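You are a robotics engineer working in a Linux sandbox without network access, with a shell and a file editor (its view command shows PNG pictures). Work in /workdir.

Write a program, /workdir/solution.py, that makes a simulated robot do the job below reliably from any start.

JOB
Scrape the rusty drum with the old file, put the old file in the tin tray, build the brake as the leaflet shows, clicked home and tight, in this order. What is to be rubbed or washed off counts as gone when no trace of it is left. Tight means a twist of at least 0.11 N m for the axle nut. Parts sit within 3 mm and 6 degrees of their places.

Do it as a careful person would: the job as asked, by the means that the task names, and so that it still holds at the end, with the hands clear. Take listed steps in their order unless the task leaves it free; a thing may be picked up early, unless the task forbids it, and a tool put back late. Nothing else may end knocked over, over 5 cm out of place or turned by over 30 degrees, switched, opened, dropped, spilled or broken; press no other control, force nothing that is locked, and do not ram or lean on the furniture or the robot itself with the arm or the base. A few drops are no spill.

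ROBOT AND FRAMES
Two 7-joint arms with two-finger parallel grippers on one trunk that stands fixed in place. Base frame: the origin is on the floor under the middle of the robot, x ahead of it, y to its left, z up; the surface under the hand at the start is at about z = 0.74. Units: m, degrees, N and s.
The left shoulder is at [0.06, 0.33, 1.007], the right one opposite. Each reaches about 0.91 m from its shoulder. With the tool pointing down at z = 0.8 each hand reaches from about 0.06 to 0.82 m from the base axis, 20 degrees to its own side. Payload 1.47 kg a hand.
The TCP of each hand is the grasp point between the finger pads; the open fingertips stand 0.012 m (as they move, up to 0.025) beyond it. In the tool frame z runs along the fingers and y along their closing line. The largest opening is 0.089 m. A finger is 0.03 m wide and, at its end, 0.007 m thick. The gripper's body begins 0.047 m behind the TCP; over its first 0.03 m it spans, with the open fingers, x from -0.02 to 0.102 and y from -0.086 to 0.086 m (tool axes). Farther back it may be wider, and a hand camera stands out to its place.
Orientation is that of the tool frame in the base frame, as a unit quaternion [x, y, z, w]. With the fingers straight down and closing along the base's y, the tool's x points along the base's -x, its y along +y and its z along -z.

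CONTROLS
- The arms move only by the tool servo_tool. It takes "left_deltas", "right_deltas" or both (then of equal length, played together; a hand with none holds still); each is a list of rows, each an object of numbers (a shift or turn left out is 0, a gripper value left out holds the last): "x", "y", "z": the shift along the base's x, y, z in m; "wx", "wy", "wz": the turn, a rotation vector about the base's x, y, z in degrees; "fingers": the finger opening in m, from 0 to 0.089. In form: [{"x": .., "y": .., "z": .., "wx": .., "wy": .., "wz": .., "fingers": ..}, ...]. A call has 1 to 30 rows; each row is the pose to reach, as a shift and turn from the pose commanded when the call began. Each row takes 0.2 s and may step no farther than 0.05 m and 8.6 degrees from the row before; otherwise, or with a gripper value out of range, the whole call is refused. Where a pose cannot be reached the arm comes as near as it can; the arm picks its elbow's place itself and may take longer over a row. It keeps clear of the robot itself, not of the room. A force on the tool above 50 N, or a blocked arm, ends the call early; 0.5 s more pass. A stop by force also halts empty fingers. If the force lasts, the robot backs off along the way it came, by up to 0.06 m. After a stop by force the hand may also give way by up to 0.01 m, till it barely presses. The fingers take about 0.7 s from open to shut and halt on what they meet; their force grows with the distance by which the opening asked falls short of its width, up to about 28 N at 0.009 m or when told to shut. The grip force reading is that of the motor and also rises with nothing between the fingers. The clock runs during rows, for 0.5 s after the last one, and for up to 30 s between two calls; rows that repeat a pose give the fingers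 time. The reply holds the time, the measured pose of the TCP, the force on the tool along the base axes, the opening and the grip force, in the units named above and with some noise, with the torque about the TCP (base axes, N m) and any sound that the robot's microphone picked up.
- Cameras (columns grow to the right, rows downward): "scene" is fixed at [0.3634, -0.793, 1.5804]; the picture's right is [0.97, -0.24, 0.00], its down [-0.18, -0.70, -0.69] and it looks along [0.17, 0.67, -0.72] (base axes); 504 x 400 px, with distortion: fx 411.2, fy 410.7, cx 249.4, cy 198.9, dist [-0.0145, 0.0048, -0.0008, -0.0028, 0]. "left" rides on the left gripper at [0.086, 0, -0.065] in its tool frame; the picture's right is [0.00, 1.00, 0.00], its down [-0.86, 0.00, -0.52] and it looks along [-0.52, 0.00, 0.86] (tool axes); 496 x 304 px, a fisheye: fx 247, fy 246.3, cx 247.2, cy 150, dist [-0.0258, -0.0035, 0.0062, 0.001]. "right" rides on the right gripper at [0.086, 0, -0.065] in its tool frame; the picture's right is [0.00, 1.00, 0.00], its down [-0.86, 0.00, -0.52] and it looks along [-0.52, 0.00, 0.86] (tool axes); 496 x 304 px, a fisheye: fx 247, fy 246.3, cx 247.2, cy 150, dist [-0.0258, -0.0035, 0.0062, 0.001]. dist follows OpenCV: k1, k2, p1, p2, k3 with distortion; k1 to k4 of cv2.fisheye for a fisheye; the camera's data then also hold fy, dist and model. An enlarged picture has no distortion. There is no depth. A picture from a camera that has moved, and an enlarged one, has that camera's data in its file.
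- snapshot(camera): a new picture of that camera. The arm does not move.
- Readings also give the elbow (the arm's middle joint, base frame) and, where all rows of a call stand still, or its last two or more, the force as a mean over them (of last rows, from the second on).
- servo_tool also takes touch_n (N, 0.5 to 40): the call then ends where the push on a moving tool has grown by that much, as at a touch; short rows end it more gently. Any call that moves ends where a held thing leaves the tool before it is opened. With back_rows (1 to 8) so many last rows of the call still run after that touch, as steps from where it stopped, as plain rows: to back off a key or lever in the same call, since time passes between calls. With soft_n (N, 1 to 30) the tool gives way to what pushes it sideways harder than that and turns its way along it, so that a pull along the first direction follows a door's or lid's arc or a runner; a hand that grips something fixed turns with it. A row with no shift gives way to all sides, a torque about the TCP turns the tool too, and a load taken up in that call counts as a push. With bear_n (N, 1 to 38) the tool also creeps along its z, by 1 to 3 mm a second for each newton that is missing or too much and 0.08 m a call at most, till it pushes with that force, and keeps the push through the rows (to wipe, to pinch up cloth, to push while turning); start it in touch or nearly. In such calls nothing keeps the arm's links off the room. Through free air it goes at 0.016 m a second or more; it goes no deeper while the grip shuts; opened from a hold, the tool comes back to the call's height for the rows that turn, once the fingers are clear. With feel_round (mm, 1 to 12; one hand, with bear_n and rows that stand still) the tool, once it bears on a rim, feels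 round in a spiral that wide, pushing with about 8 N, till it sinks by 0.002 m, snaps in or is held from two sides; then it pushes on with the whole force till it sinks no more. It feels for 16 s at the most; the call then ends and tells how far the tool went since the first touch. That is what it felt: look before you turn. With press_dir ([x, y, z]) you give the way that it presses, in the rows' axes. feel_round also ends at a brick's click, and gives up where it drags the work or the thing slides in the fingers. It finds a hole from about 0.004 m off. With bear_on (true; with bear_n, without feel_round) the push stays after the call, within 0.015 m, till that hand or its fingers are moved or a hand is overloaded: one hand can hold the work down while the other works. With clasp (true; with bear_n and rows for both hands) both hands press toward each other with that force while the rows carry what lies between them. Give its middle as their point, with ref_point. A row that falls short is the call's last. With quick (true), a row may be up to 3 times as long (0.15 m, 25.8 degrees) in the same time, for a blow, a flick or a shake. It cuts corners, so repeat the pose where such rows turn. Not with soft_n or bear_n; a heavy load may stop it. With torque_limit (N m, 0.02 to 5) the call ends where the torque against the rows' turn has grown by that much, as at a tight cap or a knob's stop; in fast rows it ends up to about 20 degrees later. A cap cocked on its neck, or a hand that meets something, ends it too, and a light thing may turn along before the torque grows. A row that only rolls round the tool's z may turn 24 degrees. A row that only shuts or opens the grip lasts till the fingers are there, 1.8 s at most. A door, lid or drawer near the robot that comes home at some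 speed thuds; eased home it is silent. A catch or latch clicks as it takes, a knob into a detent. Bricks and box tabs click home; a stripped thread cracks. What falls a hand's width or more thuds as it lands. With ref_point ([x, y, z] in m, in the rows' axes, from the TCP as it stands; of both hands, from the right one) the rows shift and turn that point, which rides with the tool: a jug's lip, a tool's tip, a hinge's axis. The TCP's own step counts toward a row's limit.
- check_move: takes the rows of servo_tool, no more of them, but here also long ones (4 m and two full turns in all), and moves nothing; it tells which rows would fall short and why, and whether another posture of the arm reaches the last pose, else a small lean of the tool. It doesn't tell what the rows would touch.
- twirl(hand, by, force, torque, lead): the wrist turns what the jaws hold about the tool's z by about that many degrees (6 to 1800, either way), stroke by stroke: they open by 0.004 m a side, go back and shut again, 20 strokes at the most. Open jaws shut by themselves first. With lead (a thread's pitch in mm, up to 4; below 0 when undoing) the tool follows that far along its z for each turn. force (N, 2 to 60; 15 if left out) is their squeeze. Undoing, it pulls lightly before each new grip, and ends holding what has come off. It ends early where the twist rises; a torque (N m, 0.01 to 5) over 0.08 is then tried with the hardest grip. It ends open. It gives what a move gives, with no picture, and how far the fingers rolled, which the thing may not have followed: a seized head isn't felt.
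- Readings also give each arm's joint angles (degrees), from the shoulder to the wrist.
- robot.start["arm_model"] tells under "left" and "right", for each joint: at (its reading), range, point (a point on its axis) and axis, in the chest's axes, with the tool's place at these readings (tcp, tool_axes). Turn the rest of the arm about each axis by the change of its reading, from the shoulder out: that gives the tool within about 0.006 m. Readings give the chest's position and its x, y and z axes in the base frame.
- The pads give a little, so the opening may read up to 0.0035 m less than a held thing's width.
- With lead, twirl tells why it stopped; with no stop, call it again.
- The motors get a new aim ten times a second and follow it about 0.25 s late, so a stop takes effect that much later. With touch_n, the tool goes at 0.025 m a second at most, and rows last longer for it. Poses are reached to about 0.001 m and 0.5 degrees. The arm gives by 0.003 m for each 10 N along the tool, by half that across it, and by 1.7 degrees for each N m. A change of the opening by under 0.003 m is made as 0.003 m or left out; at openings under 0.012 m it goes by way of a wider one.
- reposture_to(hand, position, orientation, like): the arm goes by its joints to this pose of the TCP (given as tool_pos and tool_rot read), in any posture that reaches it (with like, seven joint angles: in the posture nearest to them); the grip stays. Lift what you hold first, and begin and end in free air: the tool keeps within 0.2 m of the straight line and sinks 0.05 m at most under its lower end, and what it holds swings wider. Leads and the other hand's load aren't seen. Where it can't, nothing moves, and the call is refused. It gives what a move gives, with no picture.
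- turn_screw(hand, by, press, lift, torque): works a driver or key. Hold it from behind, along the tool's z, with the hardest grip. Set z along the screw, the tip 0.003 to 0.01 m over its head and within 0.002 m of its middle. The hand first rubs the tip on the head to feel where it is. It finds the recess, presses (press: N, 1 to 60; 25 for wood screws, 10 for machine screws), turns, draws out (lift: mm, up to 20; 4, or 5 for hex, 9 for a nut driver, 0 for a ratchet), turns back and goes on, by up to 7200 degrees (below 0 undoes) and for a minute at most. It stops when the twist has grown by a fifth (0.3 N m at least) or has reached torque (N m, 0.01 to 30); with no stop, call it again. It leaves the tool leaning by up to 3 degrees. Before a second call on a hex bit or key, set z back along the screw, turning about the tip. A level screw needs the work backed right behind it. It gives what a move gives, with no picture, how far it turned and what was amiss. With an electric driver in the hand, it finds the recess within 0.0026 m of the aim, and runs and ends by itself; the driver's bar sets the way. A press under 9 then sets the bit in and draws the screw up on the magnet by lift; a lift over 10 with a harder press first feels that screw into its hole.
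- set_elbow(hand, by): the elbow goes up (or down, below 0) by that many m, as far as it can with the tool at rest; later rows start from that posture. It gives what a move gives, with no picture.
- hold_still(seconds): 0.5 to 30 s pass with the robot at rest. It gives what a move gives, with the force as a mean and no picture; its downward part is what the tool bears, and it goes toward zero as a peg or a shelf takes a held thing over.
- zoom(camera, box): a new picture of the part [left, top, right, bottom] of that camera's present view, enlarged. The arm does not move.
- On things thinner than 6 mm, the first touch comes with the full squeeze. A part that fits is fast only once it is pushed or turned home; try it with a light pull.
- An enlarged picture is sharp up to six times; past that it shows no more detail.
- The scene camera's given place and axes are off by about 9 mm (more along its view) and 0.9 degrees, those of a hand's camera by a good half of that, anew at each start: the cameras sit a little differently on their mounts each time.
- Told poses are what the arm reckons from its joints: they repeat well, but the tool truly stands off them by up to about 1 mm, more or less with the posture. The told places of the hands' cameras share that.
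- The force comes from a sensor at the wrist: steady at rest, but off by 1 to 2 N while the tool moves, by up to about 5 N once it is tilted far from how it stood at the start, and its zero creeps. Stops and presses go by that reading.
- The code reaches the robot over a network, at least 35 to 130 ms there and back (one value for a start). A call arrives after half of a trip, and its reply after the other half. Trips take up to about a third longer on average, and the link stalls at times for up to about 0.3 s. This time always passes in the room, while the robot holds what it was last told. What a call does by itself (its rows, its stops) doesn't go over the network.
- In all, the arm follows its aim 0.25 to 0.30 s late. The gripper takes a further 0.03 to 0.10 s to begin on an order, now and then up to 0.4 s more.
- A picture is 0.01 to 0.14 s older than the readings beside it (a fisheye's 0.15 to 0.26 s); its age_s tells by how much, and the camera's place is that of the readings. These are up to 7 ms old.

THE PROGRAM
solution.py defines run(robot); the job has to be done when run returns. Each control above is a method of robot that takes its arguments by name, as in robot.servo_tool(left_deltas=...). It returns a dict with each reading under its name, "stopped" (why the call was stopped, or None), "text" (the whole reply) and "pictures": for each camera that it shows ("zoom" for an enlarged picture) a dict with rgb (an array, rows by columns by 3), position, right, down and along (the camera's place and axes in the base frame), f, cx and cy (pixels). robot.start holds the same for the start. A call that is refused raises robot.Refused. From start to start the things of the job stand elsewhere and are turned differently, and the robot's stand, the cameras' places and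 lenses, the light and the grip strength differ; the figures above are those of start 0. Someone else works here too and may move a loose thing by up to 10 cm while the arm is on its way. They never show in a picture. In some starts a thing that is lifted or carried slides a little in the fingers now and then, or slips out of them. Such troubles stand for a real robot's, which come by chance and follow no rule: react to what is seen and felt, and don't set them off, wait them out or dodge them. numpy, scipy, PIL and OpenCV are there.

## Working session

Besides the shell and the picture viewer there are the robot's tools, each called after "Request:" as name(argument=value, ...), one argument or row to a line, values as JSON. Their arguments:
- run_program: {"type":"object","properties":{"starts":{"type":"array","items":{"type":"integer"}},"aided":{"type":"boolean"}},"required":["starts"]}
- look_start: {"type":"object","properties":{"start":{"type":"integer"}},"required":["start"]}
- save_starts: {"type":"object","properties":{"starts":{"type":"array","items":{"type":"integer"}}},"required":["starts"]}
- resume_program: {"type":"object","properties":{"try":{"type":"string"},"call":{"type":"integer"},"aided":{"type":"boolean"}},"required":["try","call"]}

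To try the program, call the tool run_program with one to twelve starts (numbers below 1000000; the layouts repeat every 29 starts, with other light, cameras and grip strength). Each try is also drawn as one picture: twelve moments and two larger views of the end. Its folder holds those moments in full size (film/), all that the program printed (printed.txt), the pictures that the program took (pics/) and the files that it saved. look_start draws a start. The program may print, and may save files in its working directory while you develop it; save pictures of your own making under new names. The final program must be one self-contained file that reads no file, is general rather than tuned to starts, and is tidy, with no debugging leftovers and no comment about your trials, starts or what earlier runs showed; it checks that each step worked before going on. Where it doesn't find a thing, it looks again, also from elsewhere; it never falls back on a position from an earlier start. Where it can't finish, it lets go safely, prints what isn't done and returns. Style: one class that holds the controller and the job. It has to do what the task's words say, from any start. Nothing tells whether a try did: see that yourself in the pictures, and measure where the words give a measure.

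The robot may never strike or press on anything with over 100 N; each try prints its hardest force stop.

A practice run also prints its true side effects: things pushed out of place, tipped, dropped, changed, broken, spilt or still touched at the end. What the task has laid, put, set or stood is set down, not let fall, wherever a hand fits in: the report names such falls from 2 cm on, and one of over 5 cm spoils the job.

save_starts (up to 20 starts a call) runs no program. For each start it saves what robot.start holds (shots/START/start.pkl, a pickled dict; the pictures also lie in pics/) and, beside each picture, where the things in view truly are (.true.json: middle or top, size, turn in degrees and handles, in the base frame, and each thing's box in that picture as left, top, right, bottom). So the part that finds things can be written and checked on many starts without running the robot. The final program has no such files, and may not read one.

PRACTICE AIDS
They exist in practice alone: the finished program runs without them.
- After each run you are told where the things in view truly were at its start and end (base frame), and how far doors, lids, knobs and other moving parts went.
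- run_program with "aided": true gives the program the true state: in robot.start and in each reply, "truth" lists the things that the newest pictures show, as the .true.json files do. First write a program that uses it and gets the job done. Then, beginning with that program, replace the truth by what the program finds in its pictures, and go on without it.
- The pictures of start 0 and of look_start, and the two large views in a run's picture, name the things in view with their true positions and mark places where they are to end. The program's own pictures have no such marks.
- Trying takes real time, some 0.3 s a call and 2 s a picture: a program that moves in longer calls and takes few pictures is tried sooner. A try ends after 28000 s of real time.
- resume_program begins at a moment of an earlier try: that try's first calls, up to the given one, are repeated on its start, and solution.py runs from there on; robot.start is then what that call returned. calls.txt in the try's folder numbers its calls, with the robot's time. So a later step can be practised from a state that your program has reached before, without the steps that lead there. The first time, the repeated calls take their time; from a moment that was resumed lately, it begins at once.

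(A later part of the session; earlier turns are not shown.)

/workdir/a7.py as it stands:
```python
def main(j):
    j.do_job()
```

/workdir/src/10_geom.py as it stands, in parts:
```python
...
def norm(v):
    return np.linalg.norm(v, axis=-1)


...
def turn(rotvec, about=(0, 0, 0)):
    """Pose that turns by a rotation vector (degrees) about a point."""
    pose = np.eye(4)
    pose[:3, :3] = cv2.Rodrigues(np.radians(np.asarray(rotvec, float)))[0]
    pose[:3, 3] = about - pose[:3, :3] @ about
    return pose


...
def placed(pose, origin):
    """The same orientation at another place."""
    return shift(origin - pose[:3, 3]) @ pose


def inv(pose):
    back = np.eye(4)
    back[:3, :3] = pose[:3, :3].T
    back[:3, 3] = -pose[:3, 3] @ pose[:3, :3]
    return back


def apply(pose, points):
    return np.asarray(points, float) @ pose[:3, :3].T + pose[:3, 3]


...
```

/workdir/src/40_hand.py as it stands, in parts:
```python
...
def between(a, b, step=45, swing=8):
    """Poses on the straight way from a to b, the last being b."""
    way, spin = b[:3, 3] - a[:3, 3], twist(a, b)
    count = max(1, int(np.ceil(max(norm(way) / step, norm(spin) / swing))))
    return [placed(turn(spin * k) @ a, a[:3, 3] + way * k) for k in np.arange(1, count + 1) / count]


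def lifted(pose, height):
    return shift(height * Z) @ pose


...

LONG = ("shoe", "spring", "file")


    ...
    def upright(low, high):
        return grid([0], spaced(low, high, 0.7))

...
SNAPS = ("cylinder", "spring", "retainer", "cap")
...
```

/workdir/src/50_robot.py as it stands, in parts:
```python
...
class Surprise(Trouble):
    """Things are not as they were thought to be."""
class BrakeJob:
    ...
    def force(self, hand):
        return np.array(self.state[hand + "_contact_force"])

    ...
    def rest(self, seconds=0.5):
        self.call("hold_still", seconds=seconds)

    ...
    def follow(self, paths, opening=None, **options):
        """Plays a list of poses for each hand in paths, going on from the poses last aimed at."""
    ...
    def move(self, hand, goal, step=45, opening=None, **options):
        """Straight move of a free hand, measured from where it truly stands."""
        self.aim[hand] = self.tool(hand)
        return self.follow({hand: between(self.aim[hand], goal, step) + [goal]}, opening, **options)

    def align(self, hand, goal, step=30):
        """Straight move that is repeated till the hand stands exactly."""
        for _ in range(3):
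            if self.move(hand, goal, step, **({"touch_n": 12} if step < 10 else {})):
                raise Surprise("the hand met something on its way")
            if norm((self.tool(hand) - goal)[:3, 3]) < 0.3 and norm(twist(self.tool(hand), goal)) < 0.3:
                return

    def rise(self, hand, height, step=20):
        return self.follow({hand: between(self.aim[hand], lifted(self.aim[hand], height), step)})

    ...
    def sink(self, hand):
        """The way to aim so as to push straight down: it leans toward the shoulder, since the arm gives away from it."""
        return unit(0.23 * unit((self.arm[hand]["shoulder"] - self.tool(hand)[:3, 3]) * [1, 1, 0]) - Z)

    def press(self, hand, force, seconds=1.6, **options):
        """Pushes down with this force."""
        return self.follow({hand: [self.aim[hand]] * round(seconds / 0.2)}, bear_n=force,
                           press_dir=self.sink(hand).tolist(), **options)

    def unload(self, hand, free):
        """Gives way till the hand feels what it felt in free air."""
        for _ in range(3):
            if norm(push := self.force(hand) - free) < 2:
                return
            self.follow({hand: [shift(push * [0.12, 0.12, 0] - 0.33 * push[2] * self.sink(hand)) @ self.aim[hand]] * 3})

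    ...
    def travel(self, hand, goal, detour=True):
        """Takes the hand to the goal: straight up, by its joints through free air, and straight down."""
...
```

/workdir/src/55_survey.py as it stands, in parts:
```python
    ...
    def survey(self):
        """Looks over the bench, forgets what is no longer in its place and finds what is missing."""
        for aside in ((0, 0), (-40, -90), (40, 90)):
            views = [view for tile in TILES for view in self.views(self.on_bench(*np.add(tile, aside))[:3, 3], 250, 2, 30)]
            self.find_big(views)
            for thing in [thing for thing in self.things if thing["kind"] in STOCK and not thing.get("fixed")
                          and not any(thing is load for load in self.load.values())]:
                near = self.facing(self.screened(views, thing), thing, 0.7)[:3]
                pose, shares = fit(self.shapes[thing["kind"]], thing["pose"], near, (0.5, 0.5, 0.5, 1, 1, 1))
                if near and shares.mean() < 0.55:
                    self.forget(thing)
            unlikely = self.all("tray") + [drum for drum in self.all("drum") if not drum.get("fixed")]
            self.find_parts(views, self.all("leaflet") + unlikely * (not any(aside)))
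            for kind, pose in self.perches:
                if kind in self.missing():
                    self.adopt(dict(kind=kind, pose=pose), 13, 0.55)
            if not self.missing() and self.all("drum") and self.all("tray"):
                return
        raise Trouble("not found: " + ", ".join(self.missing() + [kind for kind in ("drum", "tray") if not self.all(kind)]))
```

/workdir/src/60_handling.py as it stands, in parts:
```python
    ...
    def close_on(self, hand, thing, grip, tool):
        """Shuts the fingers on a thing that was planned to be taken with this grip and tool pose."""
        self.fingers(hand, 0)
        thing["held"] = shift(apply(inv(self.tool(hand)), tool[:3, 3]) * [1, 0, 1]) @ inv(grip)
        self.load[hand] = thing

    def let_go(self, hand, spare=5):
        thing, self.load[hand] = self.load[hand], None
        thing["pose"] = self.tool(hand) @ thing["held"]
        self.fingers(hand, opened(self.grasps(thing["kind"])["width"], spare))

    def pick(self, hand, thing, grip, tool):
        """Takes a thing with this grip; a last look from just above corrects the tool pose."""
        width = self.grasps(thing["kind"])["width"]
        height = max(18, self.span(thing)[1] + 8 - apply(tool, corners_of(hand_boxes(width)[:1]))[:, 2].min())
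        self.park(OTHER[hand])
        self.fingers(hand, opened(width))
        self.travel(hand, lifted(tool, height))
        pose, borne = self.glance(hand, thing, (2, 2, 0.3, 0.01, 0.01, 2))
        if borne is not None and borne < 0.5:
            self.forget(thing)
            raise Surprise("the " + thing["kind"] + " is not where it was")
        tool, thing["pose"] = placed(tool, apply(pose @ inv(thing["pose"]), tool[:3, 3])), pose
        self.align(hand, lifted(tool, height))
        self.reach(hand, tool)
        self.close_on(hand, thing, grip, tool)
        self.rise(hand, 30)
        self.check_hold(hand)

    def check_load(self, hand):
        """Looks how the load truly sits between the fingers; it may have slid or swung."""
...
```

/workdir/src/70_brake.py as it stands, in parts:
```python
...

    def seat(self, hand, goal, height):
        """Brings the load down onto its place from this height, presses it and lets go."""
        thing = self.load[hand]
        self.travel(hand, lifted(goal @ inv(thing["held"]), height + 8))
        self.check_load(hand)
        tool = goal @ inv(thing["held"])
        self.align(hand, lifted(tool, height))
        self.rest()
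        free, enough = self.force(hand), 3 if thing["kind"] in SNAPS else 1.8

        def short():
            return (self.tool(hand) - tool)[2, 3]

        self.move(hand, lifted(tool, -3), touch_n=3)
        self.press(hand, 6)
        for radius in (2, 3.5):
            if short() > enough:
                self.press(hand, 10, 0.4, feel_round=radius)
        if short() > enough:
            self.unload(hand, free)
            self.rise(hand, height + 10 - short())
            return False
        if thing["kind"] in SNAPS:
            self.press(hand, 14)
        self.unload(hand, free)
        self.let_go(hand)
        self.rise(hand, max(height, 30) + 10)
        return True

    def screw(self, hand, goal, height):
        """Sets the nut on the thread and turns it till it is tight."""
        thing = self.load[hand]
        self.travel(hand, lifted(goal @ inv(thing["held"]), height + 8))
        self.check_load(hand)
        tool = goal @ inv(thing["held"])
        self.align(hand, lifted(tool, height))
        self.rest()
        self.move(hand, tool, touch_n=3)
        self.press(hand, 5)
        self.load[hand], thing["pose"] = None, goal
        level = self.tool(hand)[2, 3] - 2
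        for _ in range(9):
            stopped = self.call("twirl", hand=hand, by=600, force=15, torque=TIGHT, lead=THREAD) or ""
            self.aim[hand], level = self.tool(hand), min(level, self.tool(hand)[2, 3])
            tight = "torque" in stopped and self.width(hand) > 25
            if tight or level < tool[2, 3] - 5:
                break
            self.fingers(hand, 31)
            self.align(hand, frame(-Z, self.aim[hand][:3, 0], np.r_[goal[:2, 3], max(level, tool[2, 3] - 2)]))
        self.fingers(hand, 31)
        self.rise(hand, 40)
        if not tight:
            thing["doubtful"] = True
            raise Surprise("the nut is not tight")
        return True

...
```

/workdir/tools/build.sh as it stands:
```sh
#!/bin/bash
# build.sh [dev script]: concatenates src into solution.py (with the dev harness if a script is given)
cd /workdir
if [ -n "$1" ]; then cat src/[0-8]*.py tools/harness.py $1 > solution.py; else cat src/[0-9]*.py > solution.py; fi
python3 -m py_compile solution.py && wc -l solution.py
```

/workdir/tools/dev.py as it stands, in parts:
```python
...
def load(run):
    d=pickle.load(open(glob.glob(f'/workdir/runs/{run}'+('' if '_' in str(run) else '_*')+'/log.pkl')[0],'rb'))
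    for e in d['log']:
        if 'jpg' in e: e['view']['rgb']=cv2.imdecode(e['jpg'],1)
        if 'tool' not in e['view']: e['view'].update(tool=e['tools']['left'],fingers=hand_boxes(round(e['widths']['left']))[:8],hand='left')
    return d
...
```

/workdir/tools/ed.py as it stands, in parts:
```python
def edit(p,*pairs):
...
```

Request:
run_program(
  starts=[15,7,12,14],
  aided=true,
)

```text
start 15: the program ran to its end; ended at 339 s after 195 calls; force stops 0; side effects: none; picture: runs/042_start15/film.png
truly, at the start (base frame, m): old file middle [0.317, 0.045, 0.752], turned 90.0 degrees; rusty drum middle [0.584, -0.345, 0.776], turned 57.0 degrees; tray top [0.326, -0.347, 0.744], turned -84.0 degrees; new brake shoe middle [0.445, 0.141, 0.755], turned 96.0 degrees; wheel bearing middle [0.698, 0.123, 0.746], turned 128.0 degrees; new brake shoe middle [0.665, -0.106, 0.755], turned 168.0 degrees; wheel bearing middle [0.51, 0.321, 0.758], turned -96.0 degrees; bearing spacer middle [0.461, 0.265, 0.772], turned 54.0 degrees; wheel cylinder middle [0.292, 0.244, 0.751], turned 123.0 degrees; return spring middle [0.52, 0.492, 0.745], turned -151.0 degrees; spring retainer middle [0.771, 0.434, 0.744], turned 163.0 degrees; return spring middle [0.575, 0.1, 0.745], turned 101.0 degrees; spring retainer middle [0.762, 0.243, 0.744], turned 57.0 degrees; axle nut middle [0.594, 0.356, 0.758], turned -174.0 degrees; grease cap middle [0.436, 0.401, 0.77], turned 126.0 degrees
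truly, at the end (base frame, m): old file middle [0.317, 0.045, 0.752], turned 90.0 degrees; rusty drum middle [0.584, -0.345, 0.776], turned 57.0 degrees; tray top [0.326, -0.347, 0.744], turned -84.0 degrees; new brake shoe middle [0.445, 0.141, 0.755], turned 96.0 degrees; hold-down spring middle [0.721, 0.326, 0.747], turned 137.0 degrees; wheel bearing middle [0.698, 0.123, 0.746], turned 128.0 degrees; new brake shoe middle [0.665, -0.106, 0.755], turned 168.0 degrees; hold-down spring middle [0.455, 0.2, 0.746], turned 179.0 degrees; wheel bearing middle [0.513, -0.061, 0.874], turned -120.0 degrees; bearing spacer middle [0.461, 0.265, 0.772], turned 54.0 degrees; wheel cylinder middle [0.292, 0.244, 0.751], turned 123.0 degrees; return spring middle [0.52, 0.492, 0.745], turned -151.0 degrees; spring retainer middle [0.771, 0.434, 0.744], turned 163.0 degrees; return spring middle [0.575, 0.1, 0.745], turned 101.0 degrees; spring retainer middle [0.762, 0.243, 0.744], turned 57.0 degrees; axle nut middle [0.594, 0.356, 0.758], turned -174.0 degrees

[] thing slipped out of the fingers")
<run_path>.Surprise: a thing slipped out of the fingers

start 7: the program ran to its end; ended at 348 s after 200 calls; force stops 0; side effects: none; picture: runs/042_start7/film.png
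truly, at the start (base frame, m): old file middle [0.379, 0.069, 0.752], turned -123.0 degrees; rusty drum middle [0.577, -0.276, 0.776], turned 117.0 degrees; tray top [0.378, -0.242, 0.744], turned -89.0 degrees; new brake shoe middle [0.438, 0.268, 0.755], turned 84.0 degrees; hold-down spring middle [0.53, 0.426, 0.759], turned 177.0 degrees; wheel bearing middle [0.564, 0.499, 0.758], turned -9.0 degrees; new brake shoe middle [0.695, 0.122, 0.755], turned 12.0 degrees; wheel bearing middle [0.82, 0.437, 0.746], turned -174.0 degrees; bearing spacer middle [0.546, 0.164, 0.76], turned -89.0 degrees; wheel cylinder middle [0.325, 0.499, 0.751], turned -77.0 degrees; return spring middle [0.351, 0.388, 0.749], turned 93.0 degrees; spring retainer middle [0.63, 0.382, 0.756], turned 149.0 degrees; return spring middle [0.413, 0.511, 0.757], turned 110.0 degrees; spring retainer middle [0.325, 0.238, 0.744], turned 89.0 degrees; axle nut middle [0.653, 0.54, 0.752], turned -100.0 degrees; grease cap middle [0.57, 0.333, 0.77], turned 109.0 degrees
truly, at the end (base frame, m): old file middle [0.379, 0.069, 0.752], turned -123.0 degrees; rusty drum middle [0.577, -0.276, 0.776], turned 117.0 degrees; tray top [0.378, -0.242, 0.744], turned -89.0 degrees; new brake shoe middle [0.438, 0.268, 0.755], turned 84.0 degrees; hold-down spring middle [0.53, 0.426, 0.759], turned 177.0 degrees; wheel bearing middle [0.564, 0.499, 0.758], turned -9.0 degrees; new brake shoe middle [0.695, 0.122, 0.755], turned 12.0 degrees; wheel bearing middle [0.897, 0.399, 0.746], turned -174.0 degrees; bearing spacer middle [0.546, 0.164, 0.76], turned -89.0 degrees; wheel cylinder middle [0.325, 0.499, 0.751], turned -77.0 degrees; return spring middle [0.351, 0.388, 0.749], turned 93.0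 degrees; spring retainer middle [0.63, 0.382, 0.756], turned 149.0 degrees; return spring middle [0.413, 0.511, 0.757], turned 110.0 degrees; spring retainer middle [0.325, 0.238, 0.744], turned 89.0 degrees; axle nut middle [0.653, 0.54, 0.752], turned -100.0 degrees; grease cap middle [0.57, 0.333, 0.77], turned 109.0 degrees

[] ing["kind"] + " is not where it was")
<run_path>.Surprise: the bearing is not where it was

start 12: the program ran to its end; ended at 614 s after 380 calls; force stops 0; side effects: none; picture: runs/042_start12/film.png
truly, at the start (base frame, m): old file middle [0.315, 0.045, 0.752], turned -85.0 degrees; rusty drum middle [0.554, -0.203, 0.776], turned 11.0 degrees; tray top [0.348, -0.262, 0.744], turned -95.0 degrees; new brake shoe middle [0.39, 0.22, 0.755], turned -179.0 degrees; hold-down spring middle [0.422, 0.414, 0.759], turned 55.0 degrees; wheel bearing middle [0.728, 0.315, 0.746], turned 92.0 degrees; new brake shoe middle [0.659, 0.08, 0.755], turned 176.0 degrees; hold-down spring middle [0.503, 0.448, 0.759], turned 83.0 degrees; wheel bearing middle [0.619, 0.593, 0.746], turned 67.0 degrees; bearing spacer middle [0.549, 0.381, 0.772], turned 156.0 degrees; wheel cylinder middle [0.49, 0.577, 0.751], turned -164.0 degrees; return spring middle [0.341, 0.371, 0.757], turned 51.0 degrees; spring retainer middle [0.476, 0.224, 0.744], turned -145.0 degrees; return spring middle [0.439, 0.505, 0.757], turned -103.0 degrees; spring retainer middle [0.266, 0.308, 0.744], turned 166.0 degrees; axle nut middle [0.26, 0.389, 0.746], turned 113.0 degrees
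truly, at the end (base frame, m): old file middle [0.315, 0.045, 0.752], turned -85.0 degrees; rusty drum middle [0.554, -0.203, 0.776], turned 11.0 degrees; tray top [0.348, -0.262, 0.744], turned -95.0 degrees; new brake shoe middle [0.39, 0.22, 0.755], turned -179.0 degrees; hold-down spring middle [0.422, 0.414, 0.759], turned 55.0 degrees; wheel bearing middle [0.728, 0.315, 0.746], turned 92.0 degrees; new brake shoe middle [0.659, 0.08, 0.755], turned 176.0 degrees; hold-down spring middle [0.503, 0.448, 0.759], turned 83.0 degrees; wheel bearing middle [0.563, 0.24, 0.746], turned 43.0 degrees; bearing spacer middle [0.549, 0.381, 0.772], turned 156.0 degrees; wheel cylinder middle [0.49, 0.577, 0.751], turned -164.0 degrees; return spring middle [0.341, 0.371, 0.757], turned 51.0 degrees; spring retainer middle [0.476, 0.224, 0.744], turned -145.0 degrees; return spring middle [0.439, 0.505, 0.757], turned -103.0 degrees; spring retainer middle [0.266, 0.308, 0.744], turned 166.0 degrees; axle nut middle [0.26, 0.389, 0.746], turned 113.0 degrees

[] #380 t614 set down left [525.1 227.4 837.8] F [ 0.4 -0.4  1.8] w 48.8

start 14: the program ran to its end; ended at 496 s after 301 calls; force stops 0; side effects: none; picture: runs/042_start14/film.png
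truly, at the start (base frame, m): old file middle [0.36, 0.001, 0.752], turned -95.0 degrees; rusty drum middle [0.602, -0.295, 0.776], turned -144.0 degrees; tray top [0.384, -0.359, 0.744], turned -92.0 degrees; new brake shoe middle [0.473, 0.173, 0.755], turned 90.0 degrees; wheel bearing middle [0.576, 0.401, 0.758], turned -4.0 degrees; new brake shoe middle [0.722, -0.033, 0.755], turned 150.0 degrees; hold-down spring middle [0.359, 0.424, 0.747], turned 173.0 degrees; wheel bearing middle [0.548, 0.32, 0.758], turned -159.0 degrees; bearing spacer middle [0.696, 0.506, 0.76], turned -93.0 degrees; wheel cylinder middle [0.626, 0.126, 0.751], turned 0.0 degrees; return spring middle [0.379, 0.236, 0.745], turned 177.0 degrees; spring retainer middle [0.631, 0.373, 0.756], turned 127.0 degrees; return spring middle [0.545, 0.467, 0.757], turned 179.0 degrees; spring retainer middle [0.461, 0.114, 0.744], turned -26.0 degrees; axle nut middle [0.363, 0.518, 0.746], turned -13.0 degrees; grease cap middle [0.772, 0.449, 0.758], turned -91.0 degrees
truly, at the end (base frame, m): old file middle [0.36, 0.001, 0.752], turned -95.0 degrees; rusty drum middle [0.602, -0.295, 0.776], turned -144.0 degrees; tray top [0.384, -0.359, 0.744], turned -92.0 degrees; new brake shoe middle [0.473, 0.173, 0.755], turned 90.0 degrees; wheel bearing middle [0.576, 0.401, 0.758], turned -4.0 degrees; new brake shoe middle [0.722, -0.033, 0.755], turned 150.0 degrees; hold-down spring middle [0.359, 0.424, 0.747], turned 173.0 degrees; wheel bearing middle [0.532, 0.328, 0.758], turned -129.0 degrees; bearing spacer middle [0.696, 0.506, 0.76], turned -93.0 degrees; wheel cylinder middle [0.626, 0.126, 0.751], turned 0.0 degrees; return spring middle [0.379, 0.236, 0.745], turned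 177.0 degrees; spring retainer middle [0.631, 0.373, 0.756], turned 127.0 degrees; return spring middle [0.545, 0.467, 0.757], turned 179.0 degrees; spring retainer middle [0.461, 0.114, 0.744], turned -26.0 degrees; axle nut middle [0.363, 0.518, 0.746], turned -13.0 degrees; grease cap middle [0.772, 0.449, 0.758], turned -91.0 degrees

[] #301 t496 set down left [495.3 340.3 850.2] F [ 0.  -0.1 -0.5] w 49.2
```

```bash
cd /workdir; for s in 15 7 12 14; do grep -h RES runs/042_start$s/detail.txt | sed "s/RES //; s/[' (]//g" | tr '\n' ' '; echo; done; grep -h felt runs/042_start15/detail.txt | cut -c1-120 | head -20
```

```text
D,[49,f29,f7,f-0],[0.4,0.1],0.3) E,[61,f41,f22,f0],[0.6,-0.7],0.3) D,[41,f21,f1],[0.1,0.2],0.2) E,[36,f16,f1],[0.2,-0.1],0.4) D,[60,f45,f27,f7,f0],[-0.2,0.4],0.4) E,[45,f24,f5,f0],[-0.2,0.2],0.3) D,[57,f40,f21,f1],[-0.6,-0.2],0.2) E,[61,f44,f24,f4,f0],[0.6,0.1],0.3) 
D,[45,f13,f-0],[1.2,-1.0],0.6) E,[44,f3,f-1],[-0.2,0.2],0.2) D,[62,f27,f-0],[-0.1,-0.1],0.5) E,[61,f29,f0],[0.6,-0.2],0.4) D,[60,f26,f0],[0.1,-0.1],0.3) E,[61,f28,f0],[-0.6,-0.0],0.1) D,[60,f34,f1],[0.6,-0.1],0.3) E,[59,f27,f-0],[0.1,-0.1],0.3) 
```

```bash
cd /workdir; awk '/picked bearing/{p=1} p' runs/042_start15/detail.txt | cut -c1-170 | head -20; grep -h felt runs/042_start12/detail.txt | cut -c1-120 | head -8
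```

```text
#193 t334 picked bearing lean 30 right [506.2 313.5 812.4] F [-0.2  0.2  0.2] w 39.6
 .#194 t336 servo r [506.  313.9 989. ] F [-0.3 -0.1  0.6] M [-9 -1 -6] w39.6 g28 n5 
   #195 repos: heard: thud | stopped (right hand): the held thing left the tool
 .#195 t338 repos r [506.2 -63.2 990.3] F [0.  0.2 0.7] M [-7  2 -5] w0.0 g23 n0 
Traceback (most recent call last):
  File "solution.py", line 2348, in run
    try: main(j)
  File "solution.py", line 2362, in main
    j.travel(hand, lifted(goal @ inv(thing['held']), 94))
  File "solution.py", line 1135, in travel
    self.swing(hand, down, end)
  File "solution.py", line 2287, in new
    first = len(LOG); r = old(j, *a, **k); after(j, r, first, *a, **k); return r
  File "solution.py", line 1102, in swing
    stopped = self.call("reposture_to", hand=hand, position=((pose[:3, 3] - self.bias[hand]) / 1000).tolist(),
  File "solution.py", line 968, in call
    raise Surprise("a thing slipped out of the fingers")
<run_path>.Surprise: a thing slipped out of the fingers

#245 t381   felt left off [-0.1  0.2 29.1] [0.3 0.3 0.2] F [-0.1 -3.2  0.7] w 38.6
#247 t385   felt left off [-0.1  0.4  6.9] [ 0.   0.2 -0.1] F [-0.2 -2.8  0.8] w 38.6
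#249 t390   felt left off [ 0.4  0.  -0.3] [-0.1 -0.5 -0.2] F [-0.6  0.3  6.2] w 38.6
#262 t410   felt left off [ 0.2 -0.5 41.4] [-0.2 -0.2  0.1] F [0.8 0.5 0.5] w 38.6
#263 t413   felt left off [ 0.5 -0.7 21.6] [0.2 0.1 0. ] F [-0.4  1.   0.7] w 38.6
#264 t416   felt left off [ 0.6 -0.7  0.4] [-0.  -0.2  0.2] F [0.1 0.  0.5] w 38.6
#273 t432   felt left off [ 0.2  0.2 20.9] [-0.2  0.4  0.2] F [-0.4 -3.   1.2] w 38.6
#276 t438   felt left off [-0.3  0.2  0.7] [ 0.1  0.  -0.1] F [ 0.1 -3.1  1.3] w 38.6
```

```bash
cd /workdir; cat > /tmp/p4.py <<'E'
exec(open('/workdir/tools/ed.py').read())
edit('src/70_brake.py',
 (("    def seat(","    def screw("),'''    def ease(self, hand, tool, free, enough):
        """Works a round part down to this tool pose by twisting it to and fro, for as long as it sinks."""
        last = np.inf
        while enough < (short := (self.tool(hand) - tool)[2, 3]) < last - 1:
            start, last = placed(tool, self.tool(hand)[:3, 3]), short
            twists = [turn(a * Z, apply(start, self.load[hand]["held"][:3, 3])) @ start for a in (4, -4) * 6 + (0,)]
            self.follow({hand: between(self.aim[hand], start) + twists}, bear_n=7, press_dir=[0, 0, -1])
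            self.unload(hand, free)

    def seat(self, hand, goal, height):
        """Brings the load down onto its place from this height, presses it and lets go."""
        thing = self.load[hand]
        tool, enough = goal @ inv(thing["held"]), 3 if thing["kind"] in SNAPS else 1.8

        def short():
            return (self.tool(hand) - tool)[2, 3]

        if norm((self.tool(hand) - tool)[:2, 3]) > 3 or short() > height - 5:
            self.travel(hand, lifted(tool, height + 8))
            self.check_load(hand)
            tool = goal @ inv(thing["held"])
            self.align(hand, lifted(tool, height))
        self.rest()
        free = self.force(hand)
        self.move(hand, lifted(tool, -3), touch_n=3)
        for radius in (0, 2, 3.5):
            if radius and short() > enough:
                self.press(hand, 10, 0.4, short() > 8, feel_round=radius)
            if thing["kind"] in ROUND:
                self.ease(hand, tool, free, enough)
            if not radius:
                self.press(hand, 6, upright=short() > 8)
        seated = short() < enough
        if seated and thing["kind"] in SNAPS:
            self.press(hand, 14)
        self.unload(hand, free)
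        if not seated and not self.move(hand, lifted(self.tool(hand), height + 10 - short()), 15, touch_n=10):
            return False
        self.let_go(hand)
        self.rise(hand, max(height, 30) + 10)
        if not seated:
            raise Surprise("the " + thing["kind"] + " is stuck on its way")
        return True

'''))
edit('src/50_robot.py',
 (("    def press(","    def unload("),'''    def press(self, hand, force, seconds=1.6, upright=False, **options):
        """Pushes down with this force; what has far to sink is pushed upright."""
        return self.follow({hand: [self.aim[hand]] * round(seconds / 0.2)}, bear_n=force,
                           press_dir=(-Z if upright else self.sink(hand)).tolist(), **options)

'''))
edit('src/60_handling.py',("""        self.close_on(hand, thing, grip, tool)
        self.rise(hand, 30)
""","""        self.close_on(hand, thing, grip, tool)
        self.follow({hand: between(self.aim[hand], lifted(self.aim[hand], 30), 15)}, touch_n=10)
"""))
edit('src/40_hand.py',('LONG = ("shoe", "spring", "file")\n','LONG, ROUND = ("shoe", "spring", "file"), ("bearing", "spacer", "coil", "retainer", "cap")\n'))
edit('src/55_survey.py',("pose=pose), 13, 0.55)","pose=pose), 13, 0.62 - 0.07 * (aside[0] > 0))"))
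E
python3 /tmp/p4.py; tools/build.sh a7.py; cat tools/sims.sh; time tools/sims.sh 3 7 2>&1 | tail -12 | cut -c1-160
```

```text
2375 solution.py
#!/bin/bash
cd /workdir; printf '%s\n' "$@" | xargs -P2 -I{} sh -c 'timeout 280 python3 tools/sim.py {} > /tmp/sim{}.txt 2>&1'
for n in "$@"; do echo "--- $n: $(grep -c 'set down' /tmp/sim$n.txt) staged, $(grep -c 'taken over' /tmp/sim$n.txt) passed; $(grep CHECKP /tmp/sim$n.txt | tail -1) $(tail -1 /tmp/sim$n.txt)"; grep "SIM\|DEBUG\|Trouble:\|Error\|Looking\|rust views [012]" /tmp/sim$n.txt | uniq | cut -c1-170; done
--- 3: 3 staged, 3 passed; == CHECKPOINT 18cap call 596 t1057 cpu 95
SIM: unreachable right [ 606.3 -566.9  855.7]
--- 7: 3 staged, 3 passed; == CHECKPOINT 18cap call 592 t1047 cpu 84
real	1m35.552s
user	2m59.334s
sys	0m0.527s
```

```bash
cd /workdir && ls && tools/build.sh a7.py && wc -l solution.py && tail -20 solution.py
```

```text
__pycache__
a1.py
a2.py
a3.py
a4.py
a5.py
a6.py
a7.py
b1.py
big.pkl
c1.py
c2.py
cal.pkl
cal0.pkl
d1.py
e1.py
e10.py
e11.py
e12.py
e13.py
e14.py
e15.py
e2.py
e3.py
e4.py
e5.py
e6.py
e7.py
e8.py
e9.py
f1.py
f2.py
g1.py
m1.py
m10.py
m11.py
m12.py
m13.py
m14.py
m15.py
m16.py
m17.py
m18.py
m19.py
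m2.py
m20.py
m21.py
m22.py
m23.py
m24.py
m25.py
m26.py
m27.py
m28.py
m29.py
m3.py
m30.py
m31.py
m32.py
m33.py
m34.py
m35.py
m36.py
m37.py
m38.py
m39.py
m4.py
m40.py
m5.py
m6.py
m7.py
m8.py
m9.py
pics
plates.pkl
poses0.pkl
runs
shots
solution.py
src
start0
tools
view
w0.py
2375 solution.py
2375 solution.py
    CHECK[name] = (j.robot.n, pickle.dumps({k: getattr(j, k) for k in FIELDS})); print('== CHECKPOINT', name, 'call', j.robot.n, 't%.0f' % j.state['time'], flush=True)


def run(robot):
    j = BrakeJob(Proxy(robot))
    if 'RESUME' in globals():
        j.robot.n = RESUME[1]; vars(j).update(pickle.loads(bytes.fromhex(RESUME[2]))); j.aim = {h: j.tool(h) for h in j.arm}
    try: main(j)
    except Exception: print(''.join(l for l in traceback.format_exc().splitlines(True) if '~~' not in l and '^^' not in l)[-900:])
    finally:
        if 'SIMMED' not in globals():
            _print('\n'.join(l[:110] for l in LINES if l.startswith(('Looking', 'MODE', 'There', 'Not', 'Done', 'Stopped')))[-500:]); _print([l for l in LINES if 'CHECKP' in l][-1:], LINES[-1].strip()[-90:])
        pickle.dump(dict(log=LOG, things=j.things, mount=j.mount, plate=j.plate, check=CHECK, truth=list(TRUTH.values())), open('log.pkl', 'wb'))


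def which(j):
    s = j.robot.start
    return {-1509829: 0, -1239422: 1, -1938821: 2, -1707225: 3, -1598267: 4, -2243191: 5, -1050430: 6, -1207398: 7, -1290254: 8, -788536: 9, -2004119: 10, -1128596: 11, -921331: 12, -1971270: 13, -1965335: 14, -2227204: 15, -2036321: 16, -1167628: 17, -2037276: 18, -2822108: 19}.get(round(s["left_tool_pos"][0]*1e4+s["right_tool_pos"][1]*1e7))
def main(j):
    j.do_job()
```

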